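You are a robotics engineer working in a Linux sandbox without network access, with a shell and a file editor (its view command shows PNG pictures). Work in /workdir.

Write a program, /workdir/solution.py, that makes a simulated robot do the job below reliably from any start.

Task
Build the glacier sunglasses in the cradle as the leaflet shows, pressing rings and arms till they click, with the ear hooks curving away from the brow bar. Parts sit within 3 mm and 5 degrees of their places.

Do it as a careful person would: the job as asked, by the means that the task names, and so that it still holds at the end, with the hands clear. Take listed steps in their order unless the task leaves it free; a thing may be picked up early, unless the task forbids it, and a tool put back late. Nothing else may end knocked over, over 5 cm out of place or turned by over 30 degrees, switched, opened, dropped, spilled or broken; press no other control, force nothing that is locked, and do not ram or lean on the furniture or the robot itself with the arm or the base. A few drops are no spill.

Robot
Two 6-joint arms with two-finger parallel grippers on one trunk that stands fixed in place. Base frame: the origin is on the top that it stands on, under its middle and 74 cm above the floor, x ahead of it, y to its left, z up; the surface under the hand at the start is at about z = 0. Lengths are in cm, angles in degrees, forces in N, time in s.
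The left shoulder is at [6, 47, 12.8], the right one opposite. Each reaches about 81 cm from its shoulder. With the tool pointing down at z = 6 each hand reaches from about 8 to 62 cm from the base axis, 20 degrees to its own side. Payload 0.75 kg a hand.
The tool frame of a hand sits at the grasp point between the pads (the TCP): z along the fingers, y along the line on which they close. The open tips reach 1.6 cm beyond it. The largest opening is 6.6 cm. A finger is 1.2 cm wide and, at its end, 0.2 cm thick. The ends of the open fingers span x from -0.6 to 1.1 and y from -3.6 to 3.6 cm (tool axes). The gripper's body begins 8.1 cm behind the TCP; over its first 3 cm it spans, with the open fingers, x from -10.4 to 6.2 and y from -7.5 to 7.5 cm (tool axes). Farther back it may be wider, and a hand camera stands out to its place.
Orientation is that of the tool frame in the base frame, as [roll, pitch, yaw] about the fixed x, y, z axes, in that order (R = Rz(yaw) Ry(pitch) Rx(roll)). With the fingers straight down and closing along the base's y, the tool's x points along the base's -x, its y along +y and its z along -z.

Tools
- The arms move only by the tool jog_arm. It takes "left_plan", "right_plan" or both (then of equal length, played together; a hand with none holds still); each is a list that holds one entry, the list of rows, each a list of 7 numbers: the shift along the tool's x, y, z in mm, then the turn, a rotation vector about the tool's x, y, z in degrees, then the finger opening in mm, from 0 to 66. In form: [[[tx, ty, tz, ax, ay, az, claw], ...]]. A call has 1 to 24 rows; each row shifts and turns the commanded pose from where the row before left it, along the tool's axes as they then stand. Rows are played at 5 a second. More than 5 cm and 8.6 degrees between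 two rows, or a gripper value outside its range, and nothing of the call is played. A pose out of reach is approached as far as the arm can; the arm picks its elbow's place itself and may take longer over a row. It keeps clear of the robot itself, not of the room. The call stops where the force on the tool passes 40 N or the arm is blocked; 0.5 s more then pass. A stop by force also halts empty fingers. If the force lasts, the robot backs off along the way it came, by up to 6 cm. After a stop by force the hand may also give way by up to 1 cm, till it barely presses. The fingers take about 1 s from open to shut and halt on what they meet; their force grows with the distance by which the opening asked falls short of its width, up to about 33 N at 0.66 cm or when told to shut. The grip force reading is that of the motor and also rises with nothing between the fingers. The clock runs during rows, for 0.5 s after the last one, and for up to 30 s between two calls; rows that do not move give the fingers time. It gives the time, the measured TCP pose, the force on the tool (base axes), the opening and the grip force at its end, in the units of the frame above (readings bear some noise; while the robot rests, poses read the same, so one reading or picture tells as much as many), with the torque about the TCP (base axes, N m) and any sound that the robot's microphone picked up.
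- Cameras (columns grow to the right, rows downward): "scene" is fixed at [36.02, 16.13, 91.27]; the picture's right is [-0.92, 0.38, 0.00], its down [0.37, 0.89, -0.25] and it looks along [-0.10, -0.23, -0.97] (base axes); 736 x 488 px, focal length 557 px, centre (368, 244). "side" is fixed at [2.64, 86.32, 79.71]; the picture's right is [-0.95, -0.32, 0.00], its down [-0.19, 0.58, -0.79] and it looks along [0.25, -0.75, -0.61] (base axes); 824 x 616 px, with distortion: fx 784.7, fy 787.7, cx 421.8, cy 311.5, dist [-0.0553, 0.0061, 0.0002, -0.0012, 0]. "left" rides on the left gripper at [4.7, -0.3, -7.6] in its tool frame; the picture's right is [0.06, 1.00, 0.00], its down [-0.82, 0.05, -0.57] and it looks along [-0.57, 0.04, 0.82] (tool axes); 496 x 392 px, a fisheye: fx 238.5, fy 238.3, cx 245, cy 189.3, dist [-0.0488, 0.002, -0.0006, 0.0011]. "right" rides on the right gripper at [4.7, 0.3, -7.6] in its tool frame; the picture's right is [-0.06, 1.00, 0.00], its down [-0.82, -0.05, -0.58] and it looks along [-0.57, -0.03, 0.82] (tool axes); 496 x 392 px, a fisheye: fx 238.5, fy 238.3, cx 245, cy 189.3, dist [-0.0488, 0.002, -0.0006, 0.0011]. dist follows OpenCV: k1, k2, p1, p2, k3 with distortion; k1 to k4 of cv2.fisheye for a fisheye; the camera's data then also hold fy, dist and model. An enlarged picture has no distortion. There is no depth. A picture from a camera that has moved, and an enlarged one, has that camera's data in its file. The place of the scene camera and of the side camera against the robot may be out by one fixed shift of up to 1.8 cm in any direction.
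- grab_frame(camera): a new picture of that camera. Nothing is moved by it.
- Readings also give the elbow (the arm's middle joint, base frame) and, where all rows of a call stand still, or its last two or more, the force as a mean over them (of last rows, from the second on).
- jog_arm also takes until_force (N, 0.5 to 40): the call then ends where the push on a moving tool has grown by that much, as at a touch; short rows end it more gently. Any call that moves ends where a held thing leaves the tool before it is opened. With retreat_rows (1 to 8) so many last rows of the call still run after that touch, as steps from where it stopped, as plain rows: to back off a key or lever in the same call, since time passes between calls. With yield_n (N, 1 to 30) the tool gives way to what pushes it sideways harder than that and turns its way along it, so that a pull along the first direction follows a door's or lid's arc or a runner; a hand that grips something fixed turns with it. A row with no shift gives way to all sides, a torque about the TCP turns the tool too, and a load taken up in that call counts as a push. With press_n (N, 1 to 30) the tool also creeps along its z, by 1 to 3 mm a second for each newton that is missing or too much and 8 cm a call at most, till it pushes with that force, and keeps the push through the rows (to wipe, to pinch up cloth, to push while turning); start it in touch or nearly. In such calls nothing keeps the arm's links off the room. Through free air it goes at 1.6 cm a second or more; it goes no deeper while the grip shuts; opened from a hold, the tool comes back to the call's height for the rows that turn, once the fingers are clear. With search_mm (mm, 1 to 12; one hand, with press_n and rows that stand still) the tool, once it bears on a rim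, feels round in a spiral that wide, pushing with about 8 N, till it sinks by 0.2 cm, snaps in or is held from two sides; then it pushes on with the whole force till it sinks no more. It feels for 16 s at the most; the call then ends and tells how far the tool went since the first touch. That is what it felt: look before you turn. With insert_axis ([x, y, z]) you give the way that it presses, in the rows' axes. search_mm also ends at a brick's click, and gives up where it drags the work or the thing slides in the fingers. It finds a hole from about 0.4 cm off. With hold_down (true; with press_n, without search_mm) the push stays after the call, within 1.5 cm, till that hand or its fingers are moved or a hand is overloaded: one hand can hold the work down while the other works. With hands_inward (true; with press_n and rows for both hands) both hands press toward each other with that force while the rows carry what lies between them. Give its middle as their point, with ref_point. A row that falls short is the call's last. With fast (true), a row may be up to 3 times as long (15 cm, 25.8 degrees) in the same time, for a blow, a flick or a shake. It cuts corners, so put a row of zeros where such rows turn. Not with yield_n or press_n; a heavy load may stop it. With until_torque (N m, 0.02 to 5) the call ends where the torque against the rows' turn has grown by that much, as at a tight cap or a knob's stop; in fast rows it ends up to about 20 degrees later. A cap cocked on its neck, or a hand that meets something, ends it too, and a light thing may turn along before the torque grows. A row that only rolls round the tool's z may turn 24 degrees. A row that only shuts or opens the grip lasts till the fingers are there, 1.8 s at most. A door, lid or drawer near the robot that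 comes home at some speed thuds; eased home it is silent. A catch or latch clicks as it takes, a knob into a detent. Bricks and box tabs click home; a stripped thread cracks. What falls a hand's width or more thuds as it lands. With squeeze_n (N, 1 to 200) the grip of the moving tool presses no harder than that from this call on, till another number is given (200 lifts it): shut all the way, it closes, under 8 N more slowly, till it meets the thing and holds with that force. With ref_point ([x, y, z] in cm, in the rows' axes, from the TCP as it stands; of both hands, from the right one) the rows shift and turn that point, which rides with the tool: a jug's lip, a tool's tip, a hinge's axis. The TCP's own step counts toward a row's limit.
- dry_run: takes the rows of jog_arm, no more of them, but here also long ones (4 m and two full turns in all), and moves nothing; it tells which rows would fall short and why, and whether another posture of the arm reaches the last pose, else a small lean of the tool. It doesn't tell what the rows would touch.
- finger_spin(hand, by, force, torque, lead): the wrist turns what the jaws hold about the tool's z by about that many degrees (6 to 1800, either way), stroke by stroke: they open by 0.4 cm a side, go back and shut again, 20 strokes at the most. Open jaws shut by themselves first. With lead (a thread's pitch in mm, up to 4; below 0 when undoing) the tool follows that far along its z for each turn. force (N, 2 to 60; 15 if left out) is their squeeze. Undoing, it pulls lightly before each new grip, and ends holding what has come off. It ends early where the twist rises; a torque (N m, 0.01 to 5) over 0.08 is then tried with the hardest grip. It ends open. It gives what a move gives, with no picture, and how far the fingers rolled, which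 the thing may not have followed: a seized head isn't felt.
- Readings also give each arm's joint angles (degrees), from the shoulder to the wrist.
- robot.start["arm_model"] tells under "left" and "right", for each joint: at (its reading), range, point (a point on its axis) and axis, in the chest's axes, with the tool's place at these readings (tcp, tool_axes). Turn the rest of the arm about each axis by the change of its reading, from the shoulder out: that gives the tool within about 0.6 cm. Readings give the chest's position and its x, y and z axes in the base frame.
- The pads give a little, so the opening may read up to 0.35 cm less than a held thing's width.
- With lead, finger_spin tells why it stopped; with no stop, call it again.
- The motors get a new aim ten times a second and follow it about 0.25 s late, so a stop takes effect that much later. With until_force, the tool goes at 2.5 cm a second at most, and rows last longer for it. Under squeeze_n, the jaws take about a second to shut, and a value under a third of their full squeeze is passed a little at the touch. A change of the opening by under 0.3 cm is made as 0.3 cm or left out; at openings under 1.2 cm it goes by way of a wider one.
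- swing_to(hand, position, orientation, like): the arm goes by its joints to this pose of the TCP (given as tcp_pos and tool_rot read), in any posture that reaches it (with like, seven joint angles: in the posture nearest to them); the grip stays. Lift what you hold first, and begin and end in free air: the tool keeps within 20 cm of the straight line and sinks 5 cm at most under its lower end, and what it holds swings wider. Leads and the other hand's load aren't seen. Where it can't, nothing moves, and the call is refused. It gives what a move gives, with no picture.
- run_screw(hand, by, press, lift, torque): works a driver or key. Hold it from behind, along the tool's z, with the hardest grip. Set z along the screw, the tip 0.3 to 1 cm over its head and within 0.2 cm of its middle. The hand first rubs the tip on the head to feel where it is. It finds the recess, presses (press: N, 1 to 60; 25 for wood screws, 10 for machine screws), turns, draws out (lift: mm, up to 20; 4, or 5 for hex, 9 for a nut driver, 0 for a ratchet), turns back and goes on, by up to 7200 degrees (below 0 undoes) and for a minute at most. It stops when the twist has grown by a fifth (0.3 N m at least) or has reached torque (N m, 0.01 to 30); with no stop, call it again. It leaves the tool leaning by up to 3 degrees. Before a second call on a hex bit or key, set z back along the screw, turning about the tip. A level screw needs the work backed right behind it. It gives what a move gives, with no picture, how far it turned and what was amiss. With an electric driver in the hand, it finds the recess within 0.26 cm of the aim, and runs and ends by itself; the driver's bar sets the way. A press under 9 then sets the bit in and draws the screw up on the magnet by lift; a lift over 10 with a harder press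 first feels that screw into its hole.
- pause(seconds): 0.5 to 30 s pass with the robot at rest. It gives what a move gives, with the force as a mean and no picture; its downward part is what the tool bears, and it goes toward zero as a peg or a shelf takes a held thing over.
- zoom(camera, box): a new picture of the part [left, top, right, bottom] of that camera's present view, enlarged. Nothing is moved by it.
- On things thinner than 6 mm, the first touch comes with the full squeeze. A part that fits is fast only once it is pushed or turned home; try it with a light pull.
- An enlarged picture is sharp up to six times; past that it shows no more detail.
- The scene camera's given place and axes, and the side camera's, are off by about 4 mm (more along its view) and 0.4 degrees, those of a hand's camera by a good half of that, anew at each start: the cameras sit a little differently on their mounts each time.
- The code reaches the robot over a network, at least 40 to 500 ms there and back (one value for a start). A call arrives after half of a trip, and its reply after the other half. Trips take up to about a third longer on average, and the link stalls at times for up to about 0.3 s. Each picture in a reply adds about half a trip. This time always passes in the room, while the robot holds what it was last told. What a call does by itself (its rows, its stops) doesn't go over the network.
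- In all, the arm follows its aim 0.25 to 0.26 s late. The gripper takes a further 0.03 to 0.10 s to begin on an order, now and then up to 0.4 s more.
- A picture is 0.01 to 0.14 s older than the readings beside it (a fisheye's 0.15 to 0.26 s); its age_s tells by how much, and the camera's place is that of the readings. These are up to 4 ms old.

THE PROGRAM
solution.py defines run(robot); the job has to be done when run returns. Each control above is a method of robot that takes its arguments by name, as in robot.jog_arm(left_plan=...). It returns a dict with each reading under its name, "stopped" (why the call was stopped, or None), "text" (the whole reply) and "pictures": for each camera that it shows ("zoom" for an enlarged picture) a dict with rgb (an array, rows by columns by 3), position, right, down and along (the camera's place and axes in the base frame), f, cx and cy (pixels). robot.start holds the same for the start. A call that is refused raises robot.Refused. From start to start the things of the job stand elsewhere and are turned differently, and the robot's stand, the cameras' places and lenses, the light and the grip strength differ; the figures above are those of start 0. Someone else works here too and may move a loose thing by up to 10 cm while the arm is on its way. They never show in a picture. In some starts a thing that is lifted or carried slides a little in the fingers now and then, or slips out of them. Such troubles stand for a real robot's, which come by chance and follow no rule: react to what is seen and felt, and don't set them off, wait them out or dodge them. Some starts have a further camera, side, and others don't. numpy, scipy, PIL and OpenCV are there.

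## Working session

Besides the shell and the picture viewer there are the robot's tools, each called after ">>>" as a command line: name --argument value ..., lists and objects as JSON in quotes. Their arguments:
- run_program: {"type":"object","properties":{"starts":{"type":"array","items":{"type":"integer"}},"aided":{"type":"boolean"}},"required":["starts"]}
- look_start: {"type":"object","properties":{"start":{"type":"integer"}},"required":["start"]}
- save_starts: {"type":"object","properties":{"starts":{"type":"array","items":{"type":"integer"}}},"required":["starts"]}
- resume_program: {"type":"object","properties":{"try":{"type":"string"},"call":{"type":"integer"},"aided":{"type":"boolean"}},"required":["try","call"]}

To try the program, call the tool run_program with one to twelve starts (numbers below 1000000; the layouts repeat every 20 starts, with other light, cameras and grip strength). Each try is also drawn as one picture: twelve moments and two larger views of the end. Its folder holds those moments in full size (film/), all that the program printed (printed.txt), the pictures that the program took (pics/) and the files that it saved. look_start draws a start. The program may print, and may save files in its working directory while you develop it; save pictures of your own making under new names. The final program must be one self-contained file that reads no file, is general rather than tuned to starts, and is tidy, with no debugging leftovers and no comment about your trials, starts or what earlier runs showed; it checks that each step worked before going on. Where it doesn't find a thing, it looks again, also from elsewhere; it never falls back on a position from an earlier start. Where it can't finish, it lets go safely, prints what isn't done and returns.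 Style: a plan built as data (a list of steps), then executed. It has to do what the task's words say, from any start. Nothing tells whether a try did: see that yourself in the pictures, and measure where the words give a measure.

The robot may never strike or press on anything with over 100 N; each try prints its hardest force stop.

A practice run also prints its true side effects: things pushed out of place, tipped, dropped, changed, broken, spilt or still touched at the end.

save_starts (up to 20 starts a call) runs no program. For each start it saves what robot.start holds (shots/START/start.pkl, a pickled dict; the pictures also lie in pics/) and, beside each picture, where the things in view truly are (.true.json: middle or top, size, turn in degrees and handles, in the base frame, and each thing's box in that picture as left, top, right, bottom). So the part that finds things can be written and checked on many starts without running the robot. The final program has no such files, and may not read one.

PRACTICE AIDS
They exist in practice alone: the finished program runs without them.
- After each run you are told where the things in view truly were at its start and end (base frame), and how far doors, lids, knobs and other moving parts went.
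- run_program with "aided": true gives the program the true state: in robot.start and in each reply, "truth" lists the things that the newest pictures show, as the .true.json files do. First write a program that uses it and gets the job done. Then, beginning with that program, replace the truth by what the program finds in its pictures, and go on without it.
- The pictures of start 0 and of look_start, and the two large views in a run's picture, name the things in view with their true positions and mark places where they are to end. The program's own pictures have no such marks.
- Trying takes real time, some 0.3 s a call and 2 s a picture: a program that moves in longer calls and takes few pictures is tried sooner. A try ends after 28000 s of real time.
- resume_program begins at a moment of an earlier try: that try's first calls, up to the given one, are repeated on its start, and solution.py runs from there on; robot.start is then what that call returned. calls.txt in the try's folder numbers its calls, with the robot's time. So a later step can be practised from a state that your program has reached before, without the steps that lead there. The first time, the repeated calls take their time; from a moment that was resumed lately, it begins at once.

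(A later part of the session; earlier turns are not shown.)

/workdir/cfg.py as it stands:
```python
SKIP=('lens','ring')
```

```bash
cd /workdir && cat src/h_grasps.py src/i_finder.py
```

```text
# ---------------------------------------------------------------------------
# Grasps, and routes by which a part gets to its place
# ---------------------------------------------------------------------------

BACK_OFF = 3.5    # cm from which a grasp is approached, and to which the hand withdraws
DETOUR = 4.0      # cost of setting a part down on its way, or of passing it to the other hand
LAY_DOWN = [(-12, 6), (-12, -6)]    # bare table in front of the board
MEET = np.array([-13.0, 0.0, 15.0])


@dataclass(eq=False)
class Grasp:
    """The tool's pose in a part's frame, the part's width between the pads, and their squeeze (N)."""
    pose: np.ndarray
    width: float
    cost: float = 0.0
    squeeze: float = 15.0
    spare: float = 1.2    # cm by which the fingers open wider than the part
    feel: bool = False    # the fingertips go down till they touch

    @property
    def opening(self):
        return min(WIDEST, self.width + self.spare)

    @property
    def wide(self):
        return min(WIDEST, self.width + 2.4 * BERTH)


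def pinches(at, width, bite, yaws, leans, cost=0.0, **how):
    """Grasps whose pads meet the point at, bite (cm) from their ends, closing across each yaw."""
    return [Grasp(pose(at, tool_axes(yaw, lean)) @ pose((-0.07, 0, bite - FINGERTIP)), width,
                  cost + (lean / 45) ** 2 + (lean < 0), **how) for yaw in yaws for lean in leans]


def nips(at, width, rest, yaws, leans=(0, 12, 24, 36, -12, -24)):
    """Grasps of a lying part by the very ends of the fingers, which reach down to the point at."""
    return [Grasp(pose(R=rest.T) @ pose(rest @ at + 0.53 * abs(np.sin(np.radians(lean))) * Z, tool_axes(yaw, lean))
                  @ pose((-0.07, 0, -FINGERTIP)), width, 2.0 + (lean / 25) ** 2, 8.0, feel=True)
            for yaw in yaws for lean in leans]


ACROSS_X, ACROSS_Y, ALL_ROUND = (90, -90), (0, 180), range(0, 360, 20)
LEANS = (0, 15, 28, 40, 52, -20, -40)
SIDES = {1: FLAT, -1: FLAT.T}
GRASPS = {
    'frame': [g for s in BOTH for g in pinches((0, s * RIM_Y, 0.35), 5.5, 0.33, ACROSS_X, (0, 12, 24, -12))],
    'lens': pinches((0, 0, 0.1), 4.5, 0.25, ALL_ROUND, (0, 12, 24)) + nips((0, 0, 0), 4.5, UPRIGHT, ALL_ROUND, (0,)),
    'ring': pinches((0, 0, 0.42), 5.28, 0.3, ALL_ROUND, (0, 12, 24)),
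    'arm': (pinches((0, 0, 4.2), 0.39, 0.8, ACROSS_Y, LEANS, squeeze=33.0, spare=1.4)
            + pinches((0, 0, 4.2), 0.89, 0.8, ACROSS_X, LEANS, 0.5, squeeze=33.0)
            + [g for s in BOTH for g in nips((0, -0.19 * s, 1.8), 0.89, SIDES[s], ACROSS_X)]),
    'shield': (pinches((0, 0, 2.3), 0.9, 0.6, ACROSS_Y, LEANS)
               + pinches((0, 0, 2.55), 0.9, 0.35, ACROSS_Y, LEANS, 1.2, spare=0.55)
               + [g for s in BOTH for g in nips((0, 0.11 * s, 0.7), 1.39, SIDES[s], ACROSS_X)]),
    'hook': (pinches((0, 0, 1.4), 0.65, 0.6, ACROSS_Y, LEANS)
             + pinches((0, 0, 1.3), 0.86, 0.5, ACROSS_X, (40, 52, -40), 0.3)
             + [g for s in BOTH for g in nips((-1.1, -0.3 * s, 3.88), 0.53, SIDES[s], (30 * s, 180 + 30 * s))]),
}
# Turns about its upright axis that leave a part as it was.
SAME = {'frame': (0,), 'lens': ALL_ROUND, 'ring': ALL_ROUND, 'arm': (0, 180), 'shield': (0, 180), 'hook': (0,)}
LIFT = {'frame': 1.5, 'lens': 1.0, 'ring': 1.0, 'arm': 3.3, 'shield': 2.0, 'hook': 1.8}


@dataclass(eq=False)
class Seat:
    """A place for a part in a host's frame, which it enters from mouth (cm) above."""
    host: Body
    local: np.ndarray
    mouth: float = 0.0
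    drop: float = 0.0     # cm above it at which the fingers meet the host

    def at(self, height=0.0):
        return self.host.T @ shifted(self.local, height * Z)

    @property
    def up(self):
        return self.host.T[:3, 2]


@dataclass(eq=False)
class Meeting:
    """A pose in the air at which the other hand takes a part over, and its grasp."""
    pose: np.ndarray
    grasp: Grasp


@dataclass
class Leg:
    """One carry: the hand takes the part with the grasp and brings it to a Seat or a Meeting."""
    cost: float = np.inf
    hand: Hand = None
    grasp: Grasp = None
    end: object = None


def backed(T, distance=BACK_OFF):
    return T @ pose((0, 0, -distance))


def jaws(T, width):
    return [(SHAPES[name], T @ pose((0, s * width / 2, 0))) for name, s in (('finger+', 1), ('finger-', -1), ('palm', 0))]


def apart(one, other):
    """Least room between two hands, each given by its jaws."""
    return min(separation(a, A, b, B, 2.0) - SLACK.get(a, 0) - SLACK.get(b, 0) for a, A in one for b, B in other)


class Planner:
    """Finds the hands, grasps and halts by which one part can be taken to a seat."""

    def __init__(self, scene, part, failed=()):
        self.scene, self.part, self.known = scene, part, {}
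        self.holds = [(hand, grasp) for hand in scene.hands for grasp in GRASPS[part.name]]
        self.failed = failed

    def cost(self, hand, grasp, P, rise):
        """Cost of the grasp with the part at P, where it has to move up or down by rise (cm)."""
        T = P @ grasp.pose
        key = hand.side, rise, grasp.width, (T.round(2) + 0.0).tobytes()
            self.known[key] = self.judge(hand, grasp, T, rise) if T[2, 2] < -0.45 else np.inf

    def judge(self, hand, grasp, T, rise):
        postures = [hand.joints(T)]
        for other in (backed(T), shifted(T, rise * Z)):
            if np.isinf(hand.chain.strain(postures[-1])):
                return np.inf
            postures.append(hand.joints(other, postures[0]))
        cost = max(map(hand.chain.strain, postures))
        closest = -0.2 if grasp.feel else -0.03
        for q, least, width in zip(postures, (closest, 0.3, 0.0), (grasp.opening, grasp.wide, grasp.opening)):
            if np.isinf(cost):
                break
            room = self.scene.clearance(hand.outline_at(q, width), [self.part], 0.8)
            cost += np.inf if room < least else 0.8 - room
        return cost

    def takes(self, P, holds):
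        """What it costs to take the part from P, for each of the holds that can."""
        costs = {(hand, grasp): grasp.cost + 1.5 * self.failed.count(grasp) + self.cost(hand, grasp, P, LIFT[self.part.name])
                 for hand, grasp in holds}
        return {hold: cost for hold, cost in costs.items() if np.isfinite(cost)}

    def best(self, P, takes, ahead):
        """The cheapest leg from P to one of the seats in ahead, which tells what each costs from there on."""
        best = Leg()
        for (hand, grasp), first in sorted(takes.items(), key=lambda take: take[1]):
            for seat, rest in ahead.items():
                cost = first + rest + gap(P, seat.at())[1] / 180
                if cost < best.cost:
                    cost += self.cost(hand, grasp, seat.at(seat.drop), seat.mouth + 2)
                    best = Leg(cost, hand, grasp, seat) if cost < best.cost else best
        return best

    def halts(self):
        """Free seats at which the part can be left for a while."""
        part, board = self.part, self.scene.board
        seats = [Seat(board, pose(at), mouth) for at, mouth in STANDS.get(part.name, ()) if mouth > 0.5]
        rests = {'arm': [*SIDES.values()], 'hook': [*SIDES.values()], 'shield': [UPRIGHT, *SIDES.values()]}
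        for rest, yaw, spot in itertools.product(rests.get(part.name, [UPRIGHT]), range(0, 360, 30), LAY_DOWN):
            R = turn(Z, yaw) @ rest
            at = np.r_[spot - (R @ part.shape.middle)[:2], -(part.shape.corners @ R[2]).min()]
            if self.scene.clearance([(part.shape, pose(at + Z, R))], [part]) > 0.5:
                seats.append(Seat(board, pose(at, R)))
        others = [other.T[:3, 3] for other in self.scene.parts if other is not part]
        return [seat for seat in seats if all(np.linalg.norm(seat.local[:3, 3] - at) > 3 for at in others)]

    def meeting(self, hand, giving, taking):
        """Cost and pose of passing the part on from the hand's grasp to its partner's."""
        A, B = giving.pose, taking.pose
        if angle_between(A[:3, 2], B[:3, 2]) < 70:
            return np.inf, None
        room = min(apart(jaws(A, giving.opening), jaws(B, taking.opening)),
                   apart(jaws(A, giving.width), jaws(backed(B), taking.wide)))
        across = unit(B[:3, 2] - A[:3, 2]) * (1 if hand.side == 'left' else -1)
        down = unit(A[:3, 2] + B[:3, 2] + 1e-3 * A[:3, 0])
        best = np.inf, None
        for lean in (0, 20, 40, 60) if room > 0.2 else ():
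            P = pose(MEET, turn(Y, -lean) @ nearest_rotation(np.array([np.cross(down, across), across, -down])))
            cost = 1.5 * max(0.0, 0.7 - room)
            for each, T in ((hand, P @ A), (hand.partner, P @ B), (hand.partner, P @ backed(B))):
                q = each.joints(T)
                cost += each.chain.strain(q)
                if cost < best[0] and self.scene.clearance(each.outline_at(q, WIDEST), [self.part]) < BERTH:
                    cost = np.inf
            best = (cost, P) if cost < best[0] else best
        return best

    def pass_on(self, takes, ahead, limit):
        """The cheapest leg that ends with the part in the other hand, if it costs less than limit."""
        best = Leg(limit)
        for partner, taking in self.holds:
            rest = self.best(self.part.T, {(partner, taking): taking.cost + DETOUR}, ahead).cost
            for (hand, giving), first in sorted(takes.items(), key=lambda take: take[1]):
                if hand is not partner and first + rest < best.cost:
                    cost, P = self.meeting(hand, giving, taking)
                    if first + rest + cost < best.cost:
                        best = Leg(first + rest + cost, hand, giving, Meeting(P, taking))
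        return best

    def first_leg(self, goals, holder=None):
        """The first leg of the cheapest route to one of the goals (seats, each with a cost)."""
        if holder is None:
            takes = self.takes(self.part.T, self.holds)
        else:
            takes = {(holder, Grasp(inv(self.part.local), holder.held_width)): 0.0}
        best = self.best(self.part.T, takes, goals)
        if best.cost > DETOUR + 1.5 + min(takes.values(), default=np.inf):
            ahead = dict(goals)
            useful = [hold for hold in self.holds if self.best(self.part.T, {hold: 0.0}, goals).hand]
            for seat in self.halts():
                ahead[seat] = DETOUR + self.best(seat.at(), self.takes(seat.at(), useful), goals).cost
            best = self.best(self.part.T, takes, ahead)
            passing = self.pass_on(takes, ahead, best.cost)
            best = passing if passing.hand else best
        return best
# ---------------------------------------------------------------------------
# Finding things whose places are not known, by their colours and silhouettes
# ---------------------------------------------------------------------------

GROUNDS = {'table': 0.0, 'wood': BOARD_TOP, 'mat': MAT_TOP}
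LIGHTS = np.array([0.5, 0.65, 0.82, 1.0, 1.25])
BENCH = np.array([(-26, -42), (17, 42)])    # the corners of the part of the table that is searched


def grid(us, vs):
    return np.stack(np.meshgrid(us, vs), axis=-1).astype(float)


def wood_on(shot, ground):
    """For points of the table's plane: 0.5 where the picture shows wood, -0.5 where not, 0 where it is dark."""
    uv = shot.pixels(np.dstack([ground, np.full(ground.shape[:2], BOARD_TOP)]))
    logs = np.log(shot.colours(uv) + DARK)
    lit = shot.shows(uv) & (np.abs(ground - (30, 0)) < (25, 45)).all(2)
    if not lit.any():
        return np.zeros(lit.shape)
    lit &= logs.mean(2) > np.percentile(logs.mean(2)[lit], 80) - 0.9
    warmth = logs[..., 0] - logs[..., 2]
    return (np.clip((warmth - np.percentile(warmth[lit], 30)) / 0.4, 0, 1) - 0.5) * lit


def board_in(shots):
    """The board's pose in the base frame, by matching its plan to the wood that the pictures show."""
    xs, ys = np.arange(0, 61), np.arange(-50, 51)
    wood = sum(wood_on(shot, grid(xs, ys)) for shot in shots)
    best = -np.inf, None
    for yaw in range(0, 360, 2):
        x, y = np.moveaxis(grid(*2 * [np.arange(-34, 35)]) @ turn(Z, yaw)[:2, :2], 2, 0)
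        off_board = np.maximum(np.abs(x - 2.5) - 10, np.abs(y) - 27)
        off_wood = np.maximum(off_board, np.minimum(4.5 - np.abs(x), 9 - np.abs(y)))
        plan = np.clip(-off_wood, -1, 1) * np.clip(4 - off_board, 0, 1)
        match = cv2.filter2D(wood, -1, plan, borderType=cv2.BORDER_CONSTANT)
        row, column = np.unravel_index(match.argmax(), match.shape)
        if match.max() > best[0]:
            best = match.max(), pose((xs[column], ys[row], 0), turn(Z, yaw))
    return best[1]


def misfit(logs, material):
    """How unlike a material the log colours are, in the light and with the sheen that suit best."""
    colour = np.array(COLOURS[material])
    sheens = [0] if material in GROUNDS else [0, 0.1 * colour.max(), 0.25 * colour.max()]
    d = logs[:, None] - np.log([light * colour + sheen + DARK for light in LIGHTS for sheen in sheens])
    brighter = d.mean(2, keepdims=True)
    return (((d - brighter) / 0.08) ** 2 + (brighter / 0.4) ** 2).sum(2).min(1)


class Evidence:
    """For each cell of a picture, from -1 to 1: whether a material lies where bare ground is expected."""

    def __init__(self, shot, material, bodies, cell):
        self.shot, self.cell = shot, cell
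        columns, rows = shot.size // cell
        colours = cv2.resize(shot.rgb[:rows * cell, :columns * cell], (columns, rows), interpolation=cv2.INTER_AREA)
        uv = ((grid(range(columns), range(rows)) + 0.5) * cell - 0.5).reshape(-1, 2)
        depth, _, expected = shot.cast(bodies + shot.screens, uv)
        self.hits = apply(shot.camera.T, shot.rays(uv) * np.minimum(depth, 1e3)[:, None])
        bare = np.any([(expected == MATERIALS.index(m)) & (np.abs(self.hits[:, 2] - z) < 0.01)
                       for m, z in GROUNDS.items()], axis=0) & shot.shows(uv)
        bare = cv2.erode(bare.reshape(rows, columns).astype(np.uint8), np.ones((3, 3))).ravel() > 0
        self.map = np.zeros((rows, columns), np.float32)
        if bare.any():
            colours = colours.reshape(-1, 3)[bare] + 1
            colours *= np.median(np.array([*COLOURS.values()])[expected[bare]] / colours, axis=0)
            logs = np.log(colours + DARK)
            rivals = [m for m in (*GROUNDS, 'yellow', 'brown', 'red', 'grey', 'glass') if m != material]
            odds = np.min([misfit(logs, m) for m in rivals], axis=0).clip(max=40) - misfit(logs, material)
            self.map.ravel()[bare] = np.clip(odds / 4, -1, 1)

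    def patches(self):
        """Area (square cm) and middle of each patch of the material on the bench."""
        count, labels = cv2.connectedComponents(cv2.dilate((self.map > 0.5).astype(np.uint8), np.ones((3, 3))))
        eye, found = self.shot.camera.T[:3, 3], []
        for k in range(1, count):
            hits = self.hits[((labels == k) & (self.map > 0.5)).ravel()]
            middle = hits.mean(0)
            if ((middle[:2] > BENCH[0]) & (middle[:2] < BENCH[1])).all():
                area = len(hits) * (self.cell * np.linalg.norm(middle - eye) / self.shot.f[0]) ** 2
                found.append((area, middle + 0.8 * unit(eye - middle)))
        return found

    def under(self, clouds, grain):
        """For each cloud of points, the evidence (square cm) within its silhouette."""
        pixels = grain * self.shot.f[0] / np.linalg.norm(clouds[0, 0] - self.shot.camera.T[:3, 3])
        size = np.maximum(np.array(self.map.shape[::-1]) * self.cell / pixels, 4).astype(int)
        coarse = np.pad(cv2.resize(self.map, size, interpolation=cv2.INTER_AREA), 1)
        at = (self.shot.pixels(clouds) + 0.5) * size / self.cell / self.map.shape[::-1]
        at = np.clip(at + 1, 0, size + 1).astype(int)
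        cells = np.sort(at[..., 1] * coarse.shape[1] + at[..., 0], axis=1)
        return (coarse.ravel()[cells] * (np.diff(cells, axis=1, prepend=-1) > 0)).sum(1) * grain ** 2


def filling(shape, random, count=700):
    """Points spread through a shape, and the grain at which they cover it."""
    P = shape.middle + shape.half * random.uniform(-1, 1, (20000, 3))
    P = P[shape.distance(P, 0.01) < 0]
    return P[:count] - shape.middle, (8 * shape.half.prod() * len(P) / 20000 / 300) ** (1 / 3)


def guesses(part, evidences, around, spread):
    """(Evidence, pose) for the part near a point, the best first: random poses, each bettered by small changes."""
    random = np.random.default_rng(0)
    points, grain = filling(part.shape, random)

    def scores(R, at):
        clouds = np.einsum('nij,kj->nki', R, points) + at[:, None]
        sunk = np.maximum(floor_height(at) - clouds[..., 2].min(1), 0)
        return sum(evidence.under(clouds, grain) for evidence in evidences) - 3 * sunk

    found = []
    for rest in RESTS[part.name]:
        R = Rotation.from_rotvec(random.uniform(0, 2 * np.pi, (1500, 1)) * Z).as_matrix() @ rest
        at = around + random.normal(0, spread, (1500, 3))
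        at[:, 2] = floor_height(at) - (points @ rest[2]).min() + random.choice([0, 0, 0, 1, 2], 1500)
        best = np.argsort(-scores(R, at))[:10]
        R, at = R[best], at[best]
        for size in np.geomspace(1, 0.15, 12):
            change = size * random.normal(0, (0.4, 0.4, 0.25, 0.07, 0.07, 0.25), (10, 24, 6))
            change[:, 0] = 0
            R = Rotation.from_rotvec(change[..., 3:].reshape(-1, 3)).as_matrix() @ np.repeat(R, 24, axis=0)
            at = (at[:, None] + change[..., :3]).reshape(-1, 3)
            score = scores(R, at)
            best = score.reshape(10, 24).argmax(1) + 24 * np.arange(10)
            R, at, score = R[best], at[best], score[best]
        found += [(s, pose(p - r @ part.shape.middle, r)) for s, r, p in zip(score, R, at)]
    return sorted(found, key=lambda guess: -guess[0])


def floor_height(at):
    """Height of the board or the bare table under points."""
    return BOARD_TOP * (np.abs(at[..., :2] - SHAPES['board'].middle[:2]) < SHAPES['board'].half[:2]).all(-1)


def lookout(hand, x, y, yaw, lean, distance):
    """A pose of the left hand that points at (x, y) on the table, or its mirror image for the right."""
    side = 1 if hand.side == 'left' else -1
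    return backed(pose((x, side * y, 0), tool_axes(side * yaw, lean)), distance)


HOME = (-4, 27, -35, 10, 21)
LOOKOUTS = [(7, 12, -15, 20, 24), (4, 8, -65, 30, 24), (-12, 14, -30, 0, 26), (5, 26, -10, 15, 24)]


def post(scene, hand, place=HOME):
    """Send an empty hand to its home or to a lookout."""
    T = lookout(hand, *place)
    if hand.held is None and np.greater(gap(hand.tool.T, T), (2.5, 10)).any():
        travel(scene, hand, T)
        set_opening(hand, WIDEST)


def find_board(scene):
    """Tie both hands to the board: roughly by the fixed camera, then each by its own."""
    for attempt, place in enumerate(LOOKOUTS):
        pictures = [scene.robot.grab_frame(camera=name)['pictures'][name]
                    for name in ('scene', 'left', 'right')[:3 if attempt else 1]]
        board = board_in([Shot(picture, Body('camera', None, camera_pose(picture))) for picture in pictures])
        for hand in scene.hands:
            hand.anchor(board)
        scene.look(scene.hands)
        if all([scene.look([hand]).sees(scene.board, 0.45, 50) for hand in scene.hands]):
            return
        for hand in scene.hands:
            travel(scene, hand, lookout(hand, *place[:-1], 30))
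    raise Trouble('the board is not to be seen')


def calibrate(scene, hand):
    """Find how the camera sits on the hand, by the fingers that it sees."""
    for opening, play in ((WIDEST, 0.25), (1.6, 0.03)):
        set_opening(hand, opening)
        scene.rest()
        hand.camera.loosen(play, play)
        fingers = [Body(finger.name, finger.shape, finger.local, hand.tool) for finger in hand.fingers]
        fit([hand.shot(hand.tool.T[:3, 3], 5)], fingers, [hand.camera], spacing=5)
    set_opening(hand, WIDEST)


def span(part):
    """Radius within which a part is looked at."""
    return np.linalg.norm(part.shape.half) + 1


def views_of(scene, focus, size):
    """Pictures of a place from two sides."""
    shots, sights = [], []
    for hand in sorted(2 * scene.hands, key=lambda h: np.linalg.norm(lookout(h, *HOME)[:3, 3] - focus)):
        if len(shots) < 2 and hand.held is None:
            post(scene, hand.partner)
            T = vantage(scene, hand, focus, size=size, unlike=sights)
            if T is not None:
                travel(scene, hand, T)
                set_opening(hand, WIDEST)
                scene.look([hand])
                shots.append(scene.freeze(scene.look([hand], focus, size + 2).shots[-1]))
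                sights.append(unit(focus - hand.camera.T[:3, 3]))
    return shots


def examine(scene, part, focus):
    """Look closely at a place and give the part the pose that fits best there. Tells whether one fits."""
    shots, known = views_of(scene, focus, span(part) - 1), scene.fixtures + scene.parts
    evidences = [Evidence(shot, MATERIALS[part.shape.material[0]], known, 3) for shot in shots]
    tried, best = [], (0, None, None)
    for _, T in guesses(part, evidences, focus, 0.8) if shots else ():
        alike = [gap(T, other)[1] for other in tried if angle_between(T[:3, 2], other[:3, 2]) < 40]
        if len(tried) < 6 and len(alike) < 2 and min(alike, default=180) > 30:
            tried.append(T)
            part.put(T)
            for play in (0.3, 0.15):
                part.loosen(play, 25 * play, pose(part.middle), afresh=True)
                seen = fit(shots, known + [part], [part])
            merit = seen.found.get(part, 0) * seen.share(part)
            if merit > best[0] and seen.sees(part, 0.6, 30):
                best = merit, part.local, part.doubt
    if best[0]:
        part.local, part.doubt = best[1:]
        part.loosen(0.1, 1)
        scene.parts.append(part)
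    return best[0] > 0


def search(scene, part):
    """Find a part anywhere on the bench, looking from one pair of lookouts after another."""
    scene.forget(part)
    for place in LOOKOUTS:
        for hand in scene.hands:
            post(scene, hand, place)
        shots = map(scene.freeze, scene.look(scene.hands).shots)
        evidences = [Evidence(shot, MATERIALS[part.shape.material[0]], scene.fixtures + scene.parts, 1) for shot in shots]
        seeds = []
        for area, at in sorted((patch for e in evidences for patch in e.patches()), key=lambda patch: -patch[0]):
            if area > 0.3 and len(seeds) < 5 and all(np.linalg.norm(at - seed) > span(part) - 1 for seed in seeds):
                seeds.append(at)
        finds = [guesses(part, evidences, seed, 0.25 * span(part))[0] for seed in seeds]
        for score, T in sorted(finds, key=lambda find: -find[0])[:3]:
            if score > 0.5 and examine(scene, part, apply(T, part.shape.middle)):
                return
    raise Trouble(f'a {part.name} is not to be found')
```

```bash
cd /workdir && cat src/j_skills.py src/k_plan.py tail_dev.py tail_log.py build.py
```

```text
# ---------------------------------------------------------------------------
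# Handling a part: taking it, bringing it over a seat, and the ways of making it fast
# ---------------------------------------------------------------------------

HARDEST = 3.0    # cm by which the aim may gain on the tool in pressing; about 30 N


def behold(scene, hands, part, focus=None, radius=None):
    """Look at a part, which may have shifted a little; it has to be there."""
    part.loosen(0.05, 1, pose(part.middle))
    seen = scene.look(hands, part.middle if focus is None else focus, radius or span(part))
    if not seen.sees(part):
        raise Trouble(f'the {part.name} is not where it was')
    return seen


def disturb(scene, part):
    """Allow for a touch having moved a part, what it rests on, and the board."""
    part.loosen(0.1, 2, pose(part.middle), afresh=True)
    for host in part.lineage()[1:]:
        if host in scene.parts:
            host.loosen(0.05, 0.5)
    scene.jolt()


def ease(hand, lead, way=Z):
    """Take back the lead with which the aim presses."""
    if lead > 0.15:
        shift(hand, (lead - 0.1) * way, 0.15)


def grip(scene, hand, part, grasp):
    def target(distance):
        return backed(part.T @ grasp.pose, distance)

    set_opening(hand, grasp.wide)
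    travel(scene, hand, target(BACK_OFF))
    behold(scene, [hand], part)
    back = -target(0)[:3, 2]
    if lack(hand, target(BACK_OFF), back=back)[0] > grasp.spare / 4:
        settle(hand, target(BACK_OFF - 1), grasp.spare / 5, 1.0, back=back)
    set_opening(hand, grasp.opening)
    settle(hand, target(1.5), 0.15, 0.4, back=back)
    behold(scene, [hand], part)
    settle(hand, shifted(target(0), 0.25 * Z), 0.07, 0.15, back=back)
    if lack(hand, shifted(target(0), 0.25 * Z), back=back)[0] > 0.2:
        raise Trouble(f'the fingers do not come round the {part.name}')
    ease(hand, sink(hand, hand.tool.T[2, 3] - target(0)[2, 3] + 0.25 * grasp.feel, 0.3))
    set_opening(hand, 0, squeeze_n=grasp.squeeze)
    scene.rest()
    if not -0.25 < hand.width - grasp.width < 0.2:
        set_opening(hand, grasp.opening)
        raise Trouble(f'the fingers did not close on the {part.name}')
    part.put(part.T, hand.tool)
    part.loosen(0.1, 2.5, hand.tool.T @ pose((0, 0, 1.2)), afresh=True)
    hand.held, hand.held_width = part, hand.width
    scene.jolt()


def let_go(scene, hand, host=None):
    """Open the fingers and draw them away; the part stays with the host."""
    part, hand.held = hand.held, None
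    if part.parent is hand.tool:
        part.put(part.T, host)
    room = 0.5 if hand.width > 3 else 1.4
    set_opening(hand, hand.width + room)
    disturb(scene, part)
    draw(hand, BACK_OFF - 1, -hand.tool.T[:3, 2], 1.0)


def pass_on(scene, hand, meeting):
    part = hand.held
    travel(scene, hand, meeting.pose @ inv(part.local))
    behold(scene, [hand], part)
    grip(scene, hand.partner, part, meeting.grasp)
    let_go(scene, hand)
    behold(scene, [hand.partner], part)


def watchers(scene, hand, focus):
    """The hand and, if it can get a view of the focus from another side, its partner."""
    T = vantage(scene, hand.partner, focus, unit(focus - hand.camera.T[:3, 3]))
    if T is None or find_way(scene, hand.partner, hand.partner.joints(T)) is None:
        return [hand]
    travel(scene, hand.partner, T)
    set_opening(hand.partner, WIDEST)
    return scene.hands


def misplacement(part, seat):
    """How far a part's foot is beside a seat's axis and above the seat, and the angle by which it is off."""
    d = part.T[:3, 3] - seat.at()[:3, 3]
    round_part = SAME[part.name] is ALL_ROUND
    angle = angle_between(part.T[:3, 2], seat.at()[:3, 2]) if round_part else gap(part.T, seat.at())[1]
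    return np.linalg.norm(np.cross(d, seat.up)), d @ seat.up, angle


def line_up(scene, hand, seat):
    """Bring the held part just over the mouth of a seat. Gives the hands that watch it."""
    part = hand.held

    def hover(height, within, level):
        settle(hand, seat.at(seat.mouth + height) @ inv(part.local), within, level, part.local[:3, 3], seat.up)
        return behold(scene, hands, part, seat.at(seat.mouth + height / 2)[:3, 3], min(span(part), 3) + height)

    travel(scene, hand, seat.at(seat.mouth + 2.5) @ inv(part.local))
    behold(scene, [hand], part)
    hands = watchers(scene, hand, seat.at(seat.mouth + 0.3)[:3, 3]) if seat.mouth else [hand]
    hover(1.5, 0.2, 0.4)
    for allowed in (0.05, 0.05, 0.06, 0.07, 0.08) if seat.mouth else (0.5, 0.5, 1.0):
        seen = hover(0.35, 0.8 * allowed, 0.15)
        if seat.host is not scene.board and not seen.sees(seat.host, 0.4, 10):
            raise Trouble(f'the {seat.host.name} is not where it was')
        aside, _, angle = misplacement(part, seat)
        if aside < allowed and angle < 2:
            return hands
    raise Trouble(f'the {part.name} does not come into line')


def touch_down(hand, seat, step=0.25):
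    """Lower the held part till it bears. Gives the lead with which it then presses."""
    return sink(hand, misplacement(hand.held, seat)[1] + 0.4, way=-seat.up, step=step)


def press(hand, way):
    """Press harder and harder till a click is heard or the force is spent. Gives the lead that is left."""
    start, clicks, aimed, lead = hand.tool.T[:3, 3], hand.clicks, 0.0, 0.0
    while hand.clicks == clicks and lead < HARDEST and aimed - lead < 1.5:
        shift(hand, 0.3 * way, 0.08)
        aimed += 0.3
        lead = aimed - (hand.tool.T[:3, 3] - start) @ way
    return lead


def lay(scene, hand, seat):
    """Set the held part down in a seat, or let it fall the last bit where the fingers can't follow."""
    part = hand.held
    ease(hand, touch_down(hand, seat), seat.up)
    if misplacement(part, seat)[1] > seat.drop + 0.3:
        raise Trouble(f'the {part.name} does not go down')
    part.put(shifted(part.T, -misplacement(part, seat)[1] * seat.up), seat.host)
    let_go(scene, hand)


def plug(scene, hand, seat):
    """Press the held part into its socket till it clicks."""
    part, clicks = hand.held, hand.clicks
    lead = touch_down(hand, seat)
    if hand.clicks == clicks:
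        lead += press(hand, -seat.up)
    ease(hand, lead, seat.up)
    if hand.clicks == clicks:
        raise Trouble(f'the {part.name} did not click')
    part.put(seat.at(), seat.host)
    part.fast = True
    let_go(scene, hand)


def slide(scene, hand, seat):
    """Thread the held part on and lead it all the way down."""
    post(scene, hand.partner)
    while misplacement(hand.held, seat)[1] > 1.0:
        if sink(hand, min(2.5, misplacement(hand.held, seat)[1] - 0.8), 0.7, -seat.up, 0.8) > 0.7:
            raise Trouble(f'the {hand.held.name} sticks')
        behold(scene, [hand], hand.held)
    lay(scene, hand, seat)


def tamp(scene, part):
    """Press a ring that lies in its rim with two fingertips, till it clicks."""
    def tips(yaw, lean):
        return part.T @ pose((0, 0, 0.5), tool_axes(yaw, lean)) @ pose((-0.07, 0, -FINGERTIP))

    def awkwardness(hand, yaw, lean):
        q = hand.joints(backed(tips(yaw, lean), 1.5))
        if np.isinf(hand.chain.strain(q)) or scene.clearance(hand.outline_at(q, 4.5)) < 0.4:
            return np.inf
        distance, angle = gap(hand.tool.T, tips(yaw, lean))
        return hand.chain.strain(q) + lean / 5 + distance / 20 + angle / 100

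    hand, *how = min(itertools.product(scene.hands, ALL_ROUND, (0, 10)), key=lambda way: awkwardness(*way))
    if gap(hand.tool.T, tips(*how))[0] > 6:
        post(scene, hand.partner)
    set_opening(hand, 4.5)
    travel(scene, hand, backed(tips(*how), 2.5))
    settle(hand, backed(tips(*how), 1.5), 0.2, 0.4)
    behold(scene, [hand], part)
    settle(hand, shifted(tips(*how), 0.3 * Z), 0.07, 0.2)
    clicks = hand.clicks
    ease(hand, press(hand, -Z))
    part.fast = hand.clicks > clicks
    draw(hand, 2, Z, 1.0)
    disturb(scene, part)
    if not part.fast:
        raise Trouble(f'the {part.name} did not click')
# ---------------------------------------------------------------------------
# The plan, in the leaflet's order, and its execution
# ---------------------------------------------------------------------------

TRIES = 6
NEAR, SQUARE = 0.22, 4.0    # cm and degrees within which a part counts as being in its place


@dataclass(frozen=True)
class Step:
    """A part of some kind goes to a place on what an earlier step built."""
    name: str
    kind: str
    onto: str
    place: tuple
    mouth: float          # cm above its place at which it begins to enter
    enter: object         # how the hand that holds it brings it in
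    fasten: object = None  # what is done to it after that
    drop: float = 0.0


def pair(kind, onto, place, mouth, enter, fasten=None, drop=0.0):
    return [Step(f'{side} {kind}', kind, onto.format(side=side), (place[0], s * place[1], place[2]), mouth, enter, fasten, drop)
            for side, s in (('left', 1), ('right', -1))]


PLAN = [
    Step('frame', 'frame', 'cradle', (0, 0, MAT_TOP), 0.6, lay),
    *pair('lens', 'frame', (0, RIM_Y, LIP_TOP), 0.7, lay, drop=0.6),
    *pair('ring', 'frame', (0, RIM_Y, 0.4), 0.25, lay, tamp, drop=0.1),
    *pair('arm', 'frame', (SOCKET_X, SOCKET_Y, 0.42), 0.8, plug),
    *pair('shield', '{side} arm', (0, 0, SOCKET_TOP - 0.42), ARM_LENGTH - 0.78, slide),
    *pair('hook', '{side} arm', (0, 0, ARM_LENGTH - 1.8), 1.8, lay),
]


class Job:
    def __init__(self, robot):
        self.scene = Scene(robot)
        self.parts = {'cradle': self.scene.board}    # the part that each step uses
        self.stock = [Body(step.kind, SHAPES[step.kind]) for step in PLAN]
        self.failed = []                             # grasps that have not worked

    def survey(self):
        """Find the board and the parts; those that have a stand are first looked for on it."""
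        scene = self.scene
        for kind, stands in STANDS.items():
            for part, (at, _) in zip([part for part in self.stock if part.name == kind], stands):
                part.put(pose(at))
                part.loosen(0.05, 1, afresh=True)
                scene.parts.append(part)
        find_board(scene)
        for hand in scene.hands:
            post(scene, hand)
            calibrate(scene, hand)
            scene.look([hand])
        for part in self.stock:
            if part not in scene.parts:
                search(scene, part)

    def seats(self, step):
        return [Seat(self.parts[step.onto], pose(step.place, turn(Z, yaw)), step.mouth, step.drop) for yaw in SAME[step.kind]]

    def in_place(self, step, near=NEAR):
        part = self.parts.get(step.name)
        if part not in self.scene.parts or any(hand.held is part for hand in self.scene.hands):
            return False
        aside, above, angle = min((misplacement(part, seat) for seat in self.seats(step)), key=lambda off: off[2])
        return np.hypot(aside, above) < near and angle < SQUARE

    def choose(self, step):
        """The spare part of the step's kind that is the easiest to bring."""
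        spare = [part for part in self.stock if part.name == step.kind and part not in self.parts.values()]
        goals = dict.fromkeys(self.seats(step), 0.0)
        return min(spare, key=lambda part: Planner(self.scene, part).first_leg(goals).cost
                   if len(spare) > 1 and part in self.scene.parts else np.inf)

    def carry(self, part, goals, enter):
        """Take a part to one of the goals, with halts on the way if need be, and bring it in."""
        scene = self.scene
        for _ in range(6):
            holder = next((hand for hand in scene.hands if hand.held is part), None)
            leg = Planner(scene, part, self.failed).first_leg(goals, holder)
            if leg.hand is None:
                raise Trouble(f'no grasp brings the {part.name} to its place')
            post(scene, leg.hand.partner)
            if holder is None:
                self.failed.append(leg.grasp)
                grip(scene, leg.hand, part, leg.grasp)
                draw(leg.hand, LIFT[part.name])
                behold(scene, [leg.hand], part)
                self.failed.pop()
            if isinstance(leg.end, Meeting):
                pass_on(scene, leg.hand, leg.end)
                continue
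            hands = line_up(scene, leg.hand, leg.end)
            (enter if leg.end in goals else lay)(scene, leg.hand, leg.end)
            behold(scene, hands, part)
            if leg.end in goals:
                return
        raise Trouble(f'the {part.name} does not get to its place')

    def recover(self, part):
        """Get the hands clear, and find out where the part is."""
        scene = self.scene
        scene.rest()
        for hand in scene.hands:
            if hand.held is not None and hand.width < hand.held_width - 0.25:
                scene.forget(hand.held)
                hand.held = None
            if scene.room(hand, hand.q) < 0.3:
                draw(hand, 3, Z if hand.held else -hand.tool.T[:3, 2])
        if not any(hand.held is part for hand in scene.hands):
            search(scene, part)

    def do(self, step):
        part = self.parts[step.name] = self.choose(step)
        for attempt in range(TRIES):
            try:
                if attempt or part not in self.scene.parts:
                    self.recover(part)
                if not self.in_place(step, NEAR + step.drop):
                    self.carry(part, dict.fromkeys(self.seats(step), 0.0), step.enter)
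                if step.fasten and not part.fast:
                    step.fasten(self.scene, part)
                    behold(self.scene, self.scene.hands, part)
                if self.in_place(step):
                    return
                raise Trouble(f'the {part.name} is not in its place')
            except Trouble as trouble:
                print(f'{step.name}: {trouble}')
        raise Trouble(f'the {step.name} could not be fitted')


def run(robot):
    job = Job(robot)
    todo = list(PLAN)
    try:
        job.survey()
        while todo:
            job.do(todo[0])
            todo.pop(0)
    except Trouble as trouble:
        print(f'Giving up: {trouble}. Not done: {", ".join(step.name for step in todo)}.')
    for hand in job.scene.hands:
        post(job.scene, hand)
# ---- development harness (never part of the final program) ----
import pickle,os,io,time,traceback
np.set_printoptions(precision=2,suppress=True,linewidth=160)
class Recorder:
    def __init__(s,robot): s.r=robot; s.start=robot.start; s.Refused=robot.Refused; s.n=0; s.t=robot.start.get('t',0); s.f=open('replies.pkl','wb'); pickle.dump(robot.start,s.f)
    def __getattr__(s,name):
        def call(**kw):
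            r=getattr(s.r,name)(**kw); s.n+=1; s.t=r.get('t',s.t); s.last=r; s.truth=r.get('truth',s.__dict__.get('truth'))
            if name=='jog_arm': s.jogged=r
            slim=dict(r,pictures={k:{a:b for a,b in p.items() if a!='rgb'} for k,p in r.get('pictures',{}).items()})
            pickle.dump((name,kw,slim),s.f); s.f.flush(); return r
        return call
class Saver(pickle.Pickler):
    def persistent_id(s,o):
        if isinstance(o,Shape): return ('shape',[k for k,v in SHAPES.items() if v is o][0])
        if type(o).__name__ in('Recorder','Replay'): return ('robot',)
        if isinstance(o,type) and globals().get(o.__name__) is o and o.__name__ in MINE: return ('class',o.__name__)
        if callable(o) and getattr(o,'__globals__',None) is globals(): return ('class',o.__name__)
MINE=('Body','Hand','Scene','Chain','Grasp','Step','Job','Seat','Shot','Meeting','Leg','Fit')
def dump_state(o,path):
    with open(path,'wb') as f: Saver(f).dump(o)
def load_state(path,robot):
    u=type('U',(pickle.Unpickler,),dict(persistent_load=lambda s,i:SHAPES[i[1]] if i[0]=='shape' else robot if i[0]=='robot' else globals()[i[1]]))
    return u(open(path,'rb')).load()
def overlay(shot,F=None,k=1,bodies=None):
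    im=np.ascontiguousarray(shot.rgb[:,:,::-1]).astype(np.uint8)
    im=cv2.resize(im,None,fx=k,fy=k,interpolation=cv2.INTER_CUBIC) if k!=1 else im
    pt=lambda a:(int(((a[0]+.5)*k-.5)*16),int(((a[1]+.5)*k-.5)*16))
    if F:
        for s,b,sm,uv,miss,floor in F.detail:
            if s is shot:
                for a,m,fl in zip(uv,miss,floor):
                    cv2.circle(im,pt(a),20,(0,255,0) if abs(m)<2.5*fl else (255,0,255) if abs(m)<500 else (0,0,255),-1,cv2.LINE_AA,4)
    for b in bodies or []:
        V=inv(shot.camera.T)@b.T; e=b.shape.outline(inv(V)[:3,3])
        for i,j,_ in e:
            Q=apply(V,np.linspace(b.shape.corners[i],b.shape.corners[j],8))
            if (Q[:,2]>.3).all(): cv2.polylines(im,[np.clip([pt(a) for a in shot.project(Q)],-1e6,1e6).astype(np.int32)],False,(255,255,0),1,cv2.LINE_AA,4)
    return im
def tw(T):
    d=untwist(T); return '[%.2f %.2f %.2f | %.1f %.1f %.1f]'%(*d[:3],*np.degrees(d[3:]))
LOG=[None]
def say(*a):
    if LOG[0] is None: LOG[0]=open('dev.txt','w')
    print(*a,file=LOG[0],flush=True)
_study=Scene.study
def study(self,shots):
    before=[h.tool.T for h,_ in shots]; t=time.process_time(); F=_study(self,shots); n=self.robot.n
    os.makedirs('fits',exist_ok=True)
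    for k,(h,s) in enumerate(shots): cv2.imwrite(f'fits/{n:04d}_{k}.jpg',overlay(s,F),[1,88])
    seen={id(h):(h,b) for (h,_),b in zip(shots,before)}
    say(f'  look@{n} t={self.robot.t:.0f} {time.process_time()-t:.1f}s',*[h.side[0]+tw(inv(b)@h.tool.T) for h,b in seen.values()],' '.join(f'{b.name[:2]}{F.found.get(b,0)}/{k}' for b,k in F.sought.items() if k>9))
    self.last=[(s.rgb.astype(np.uint8),s.f,s.centre,s.fisheye,s.camera.T) for _,s in shots]; return F
Scene.study=study

NAMES={'glacier frame':'frame','dark lens':'lens','lens ring':'ring','temple arm':'arm','side shield':'shield','ear hook':'hook'}
def true_of(robot,part):
    tr=robot.__dict__.get('truth') or []; c=[t for t in tr if t['name']=='frame cradle']
    if c: robot.origin=np.array([*c[0]['centre'][:2],0]); robot.yaw=c[0]['yaw']+90
    o=robot.__dict__.get('origin'); L=[t for t in tr if NAMES.get(t['name'])==part.name]
    if o is None or not L: return ''
    R=turn(Z,-robot.yaw); t=min(L,key=lambda t:np.linalg.norm(R@(t['centre']-o)-part.middle))
    return f"TRUE {R@(t['centre']-o)} yaw {t['yaw']+90-robot.yaw} tilt {t.get('tilt')} MINE {part.middle}"
# ---- logging + resume (dev only) ----
def _wrap(name,pre=None,post_=None,owner=None):
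    G=globals(); f=getattr(owner,name) if owner else G[name]
    def g(*a,**k):
        if pre: say(f'{name}@{ROB[0].n}',pre(*a,**k))
        r=f(*a,**k)
        if post_: say(f' ={name}@{ROB[0].n}',post_(r,*a,**k))
        return r
    setattr(owner,name,g) if owner else G.__setitem__(name,g)
ROB=[None]
def _g(g): return '%sw%.1f/%.0f'%('nip' if g.feel else '',g.width,angle_between(g.pose[:3,2],-Z))
def _off(part,seat): return tw(inv(seat.at())@part.T)
def _F(hand):
    r=ROB[0].__dict__.get('jogged'); return 'F%s w%.2f clicks %d'%(np.round(r[hand.side+'_ft_force']),hand.width,hand.clicks)
_wrap('first_leg',None,lambda r,s,goals,holder=None:'NONE' if r.hand is None else f'{s.part.name} {r.cost:.1f} {r.hand.side} {_g(r.grasp)} '+('goal' if r.end in goals else 'meet '+_g(r.end.grasp) if isinstance(r.end,Meeting) else 'halt '+tw(r.end.at())),Planner)
_wrap('grip',lambda sc,h,p,g:f'{p.name} {tw(p.T)}',lambda r,sc,h,p,g:f'{tw(inv(g.pose)@inv(p.local))} {_F(h)}')
_wrap('behold',None,lambda r,sc,hs,p,*a:f'{p.name} {tw(p.local)} {true_of(sc.robot,p)}')
_wrap('line_up',None,lambda r,sc,h,s:f'{len(r)} {_off(h.held,s)}')
_wrap('touch_down',None,lambda r,h,s,*a:f'{r:.2f} {_off(h.held,s)} {_F(h)}')
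_wrap('press',None,lambda r,h,w:f'{r:.2f} {_F(h)}')
_wrap('sink',None,lambda r,h,d,*a,**k:f'{d:.2f} lead {r:.2f} {_F(h)}')
_wrap('examine',lambda sc,p,f:f'{p.name} {f}',lambda r,sc,p,f:f'{r} {tw(p.T)} {true_of(sc.robot,p)}')
_wrap('search',lambda sc,p:p.name)
_wrap('let_go',lambda sc,h,*a:h.side)
_wrap('pass_on',lambda sc,h,m:h.side)
_wrap('recover',lambda s,p:p.name,None,Job)
_fit=fit
def fit(shots,bodies,free,**kw):
    F=_fit(shots,bodies,free,**kw)
    if len(free)==1 and free[0].shape is not None and shots[0].screens:
        p=free[0]; say('    cand',tw(p.T),F.found.get(p),F.sought.get(p))
    return F
_print=print
def print(*a,**k):
    _print(*a,**k)
    if 'file' not in k: say('PRINT',ROB[0].n,*a)
_do=Job.do
def do(self,step):
    r=ROB[0]; dump_state((self,PLAN.index(step)),f'state_{r.n}.pkl'); say(f'#### {step.name} @{r.n} t={r.t:.0f}'); _do(self,step)
    say('DONE',step.name,tw(self.parts[step.name].local),true_of(r,self.parts[step.name]))
Job.do=do
_run=run
def run(robot):
    global Job
    robot=ROB[0]=Recorder(robot)
    if robot.t>1 and RESUME:
        job,k=load_state('/workdir/runs/'+RESUME,robot); del PLAN[:k]; robot.n=int(re.findall(r'\d+',RESUME)[-1]); job.survey=lambda:None; job.survey=job.survey; J=Job
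        J.survey=lambda s:None; del job.survey; Job=type('Job',(),{'__new__':lambda c,r:job}); 
        def restore(*a): globals()['Job']=J
        J.survey=restore
    PLAN[:]=[s for s in PLAN if not any(k in s.name for k in SKIP)]
    try: _run(robot)
    except Exception: print(traceback.format_exc())
RESUME=None; SKIP=()
"""build.py [exp.py ...]  -> solution.py = src + dev tail"""
import sys,glob
parts=[open(f).read().rstrip('\n') for f in sorted(glob.glob('/workdir/src/[a-z]_*.py'))]
parts+=[open(f).read() for f in sys.argv[1:]]
open('/workdir/solution.py','w').write('\n\n\n'.join(parts).rstrip('\n')+'\n')
```

```bash
cd /workdir && python build.py tail_dev.py tail_log.py cfg.py && python -m py_compile solution.py && echo ok
```

```text
ok
```

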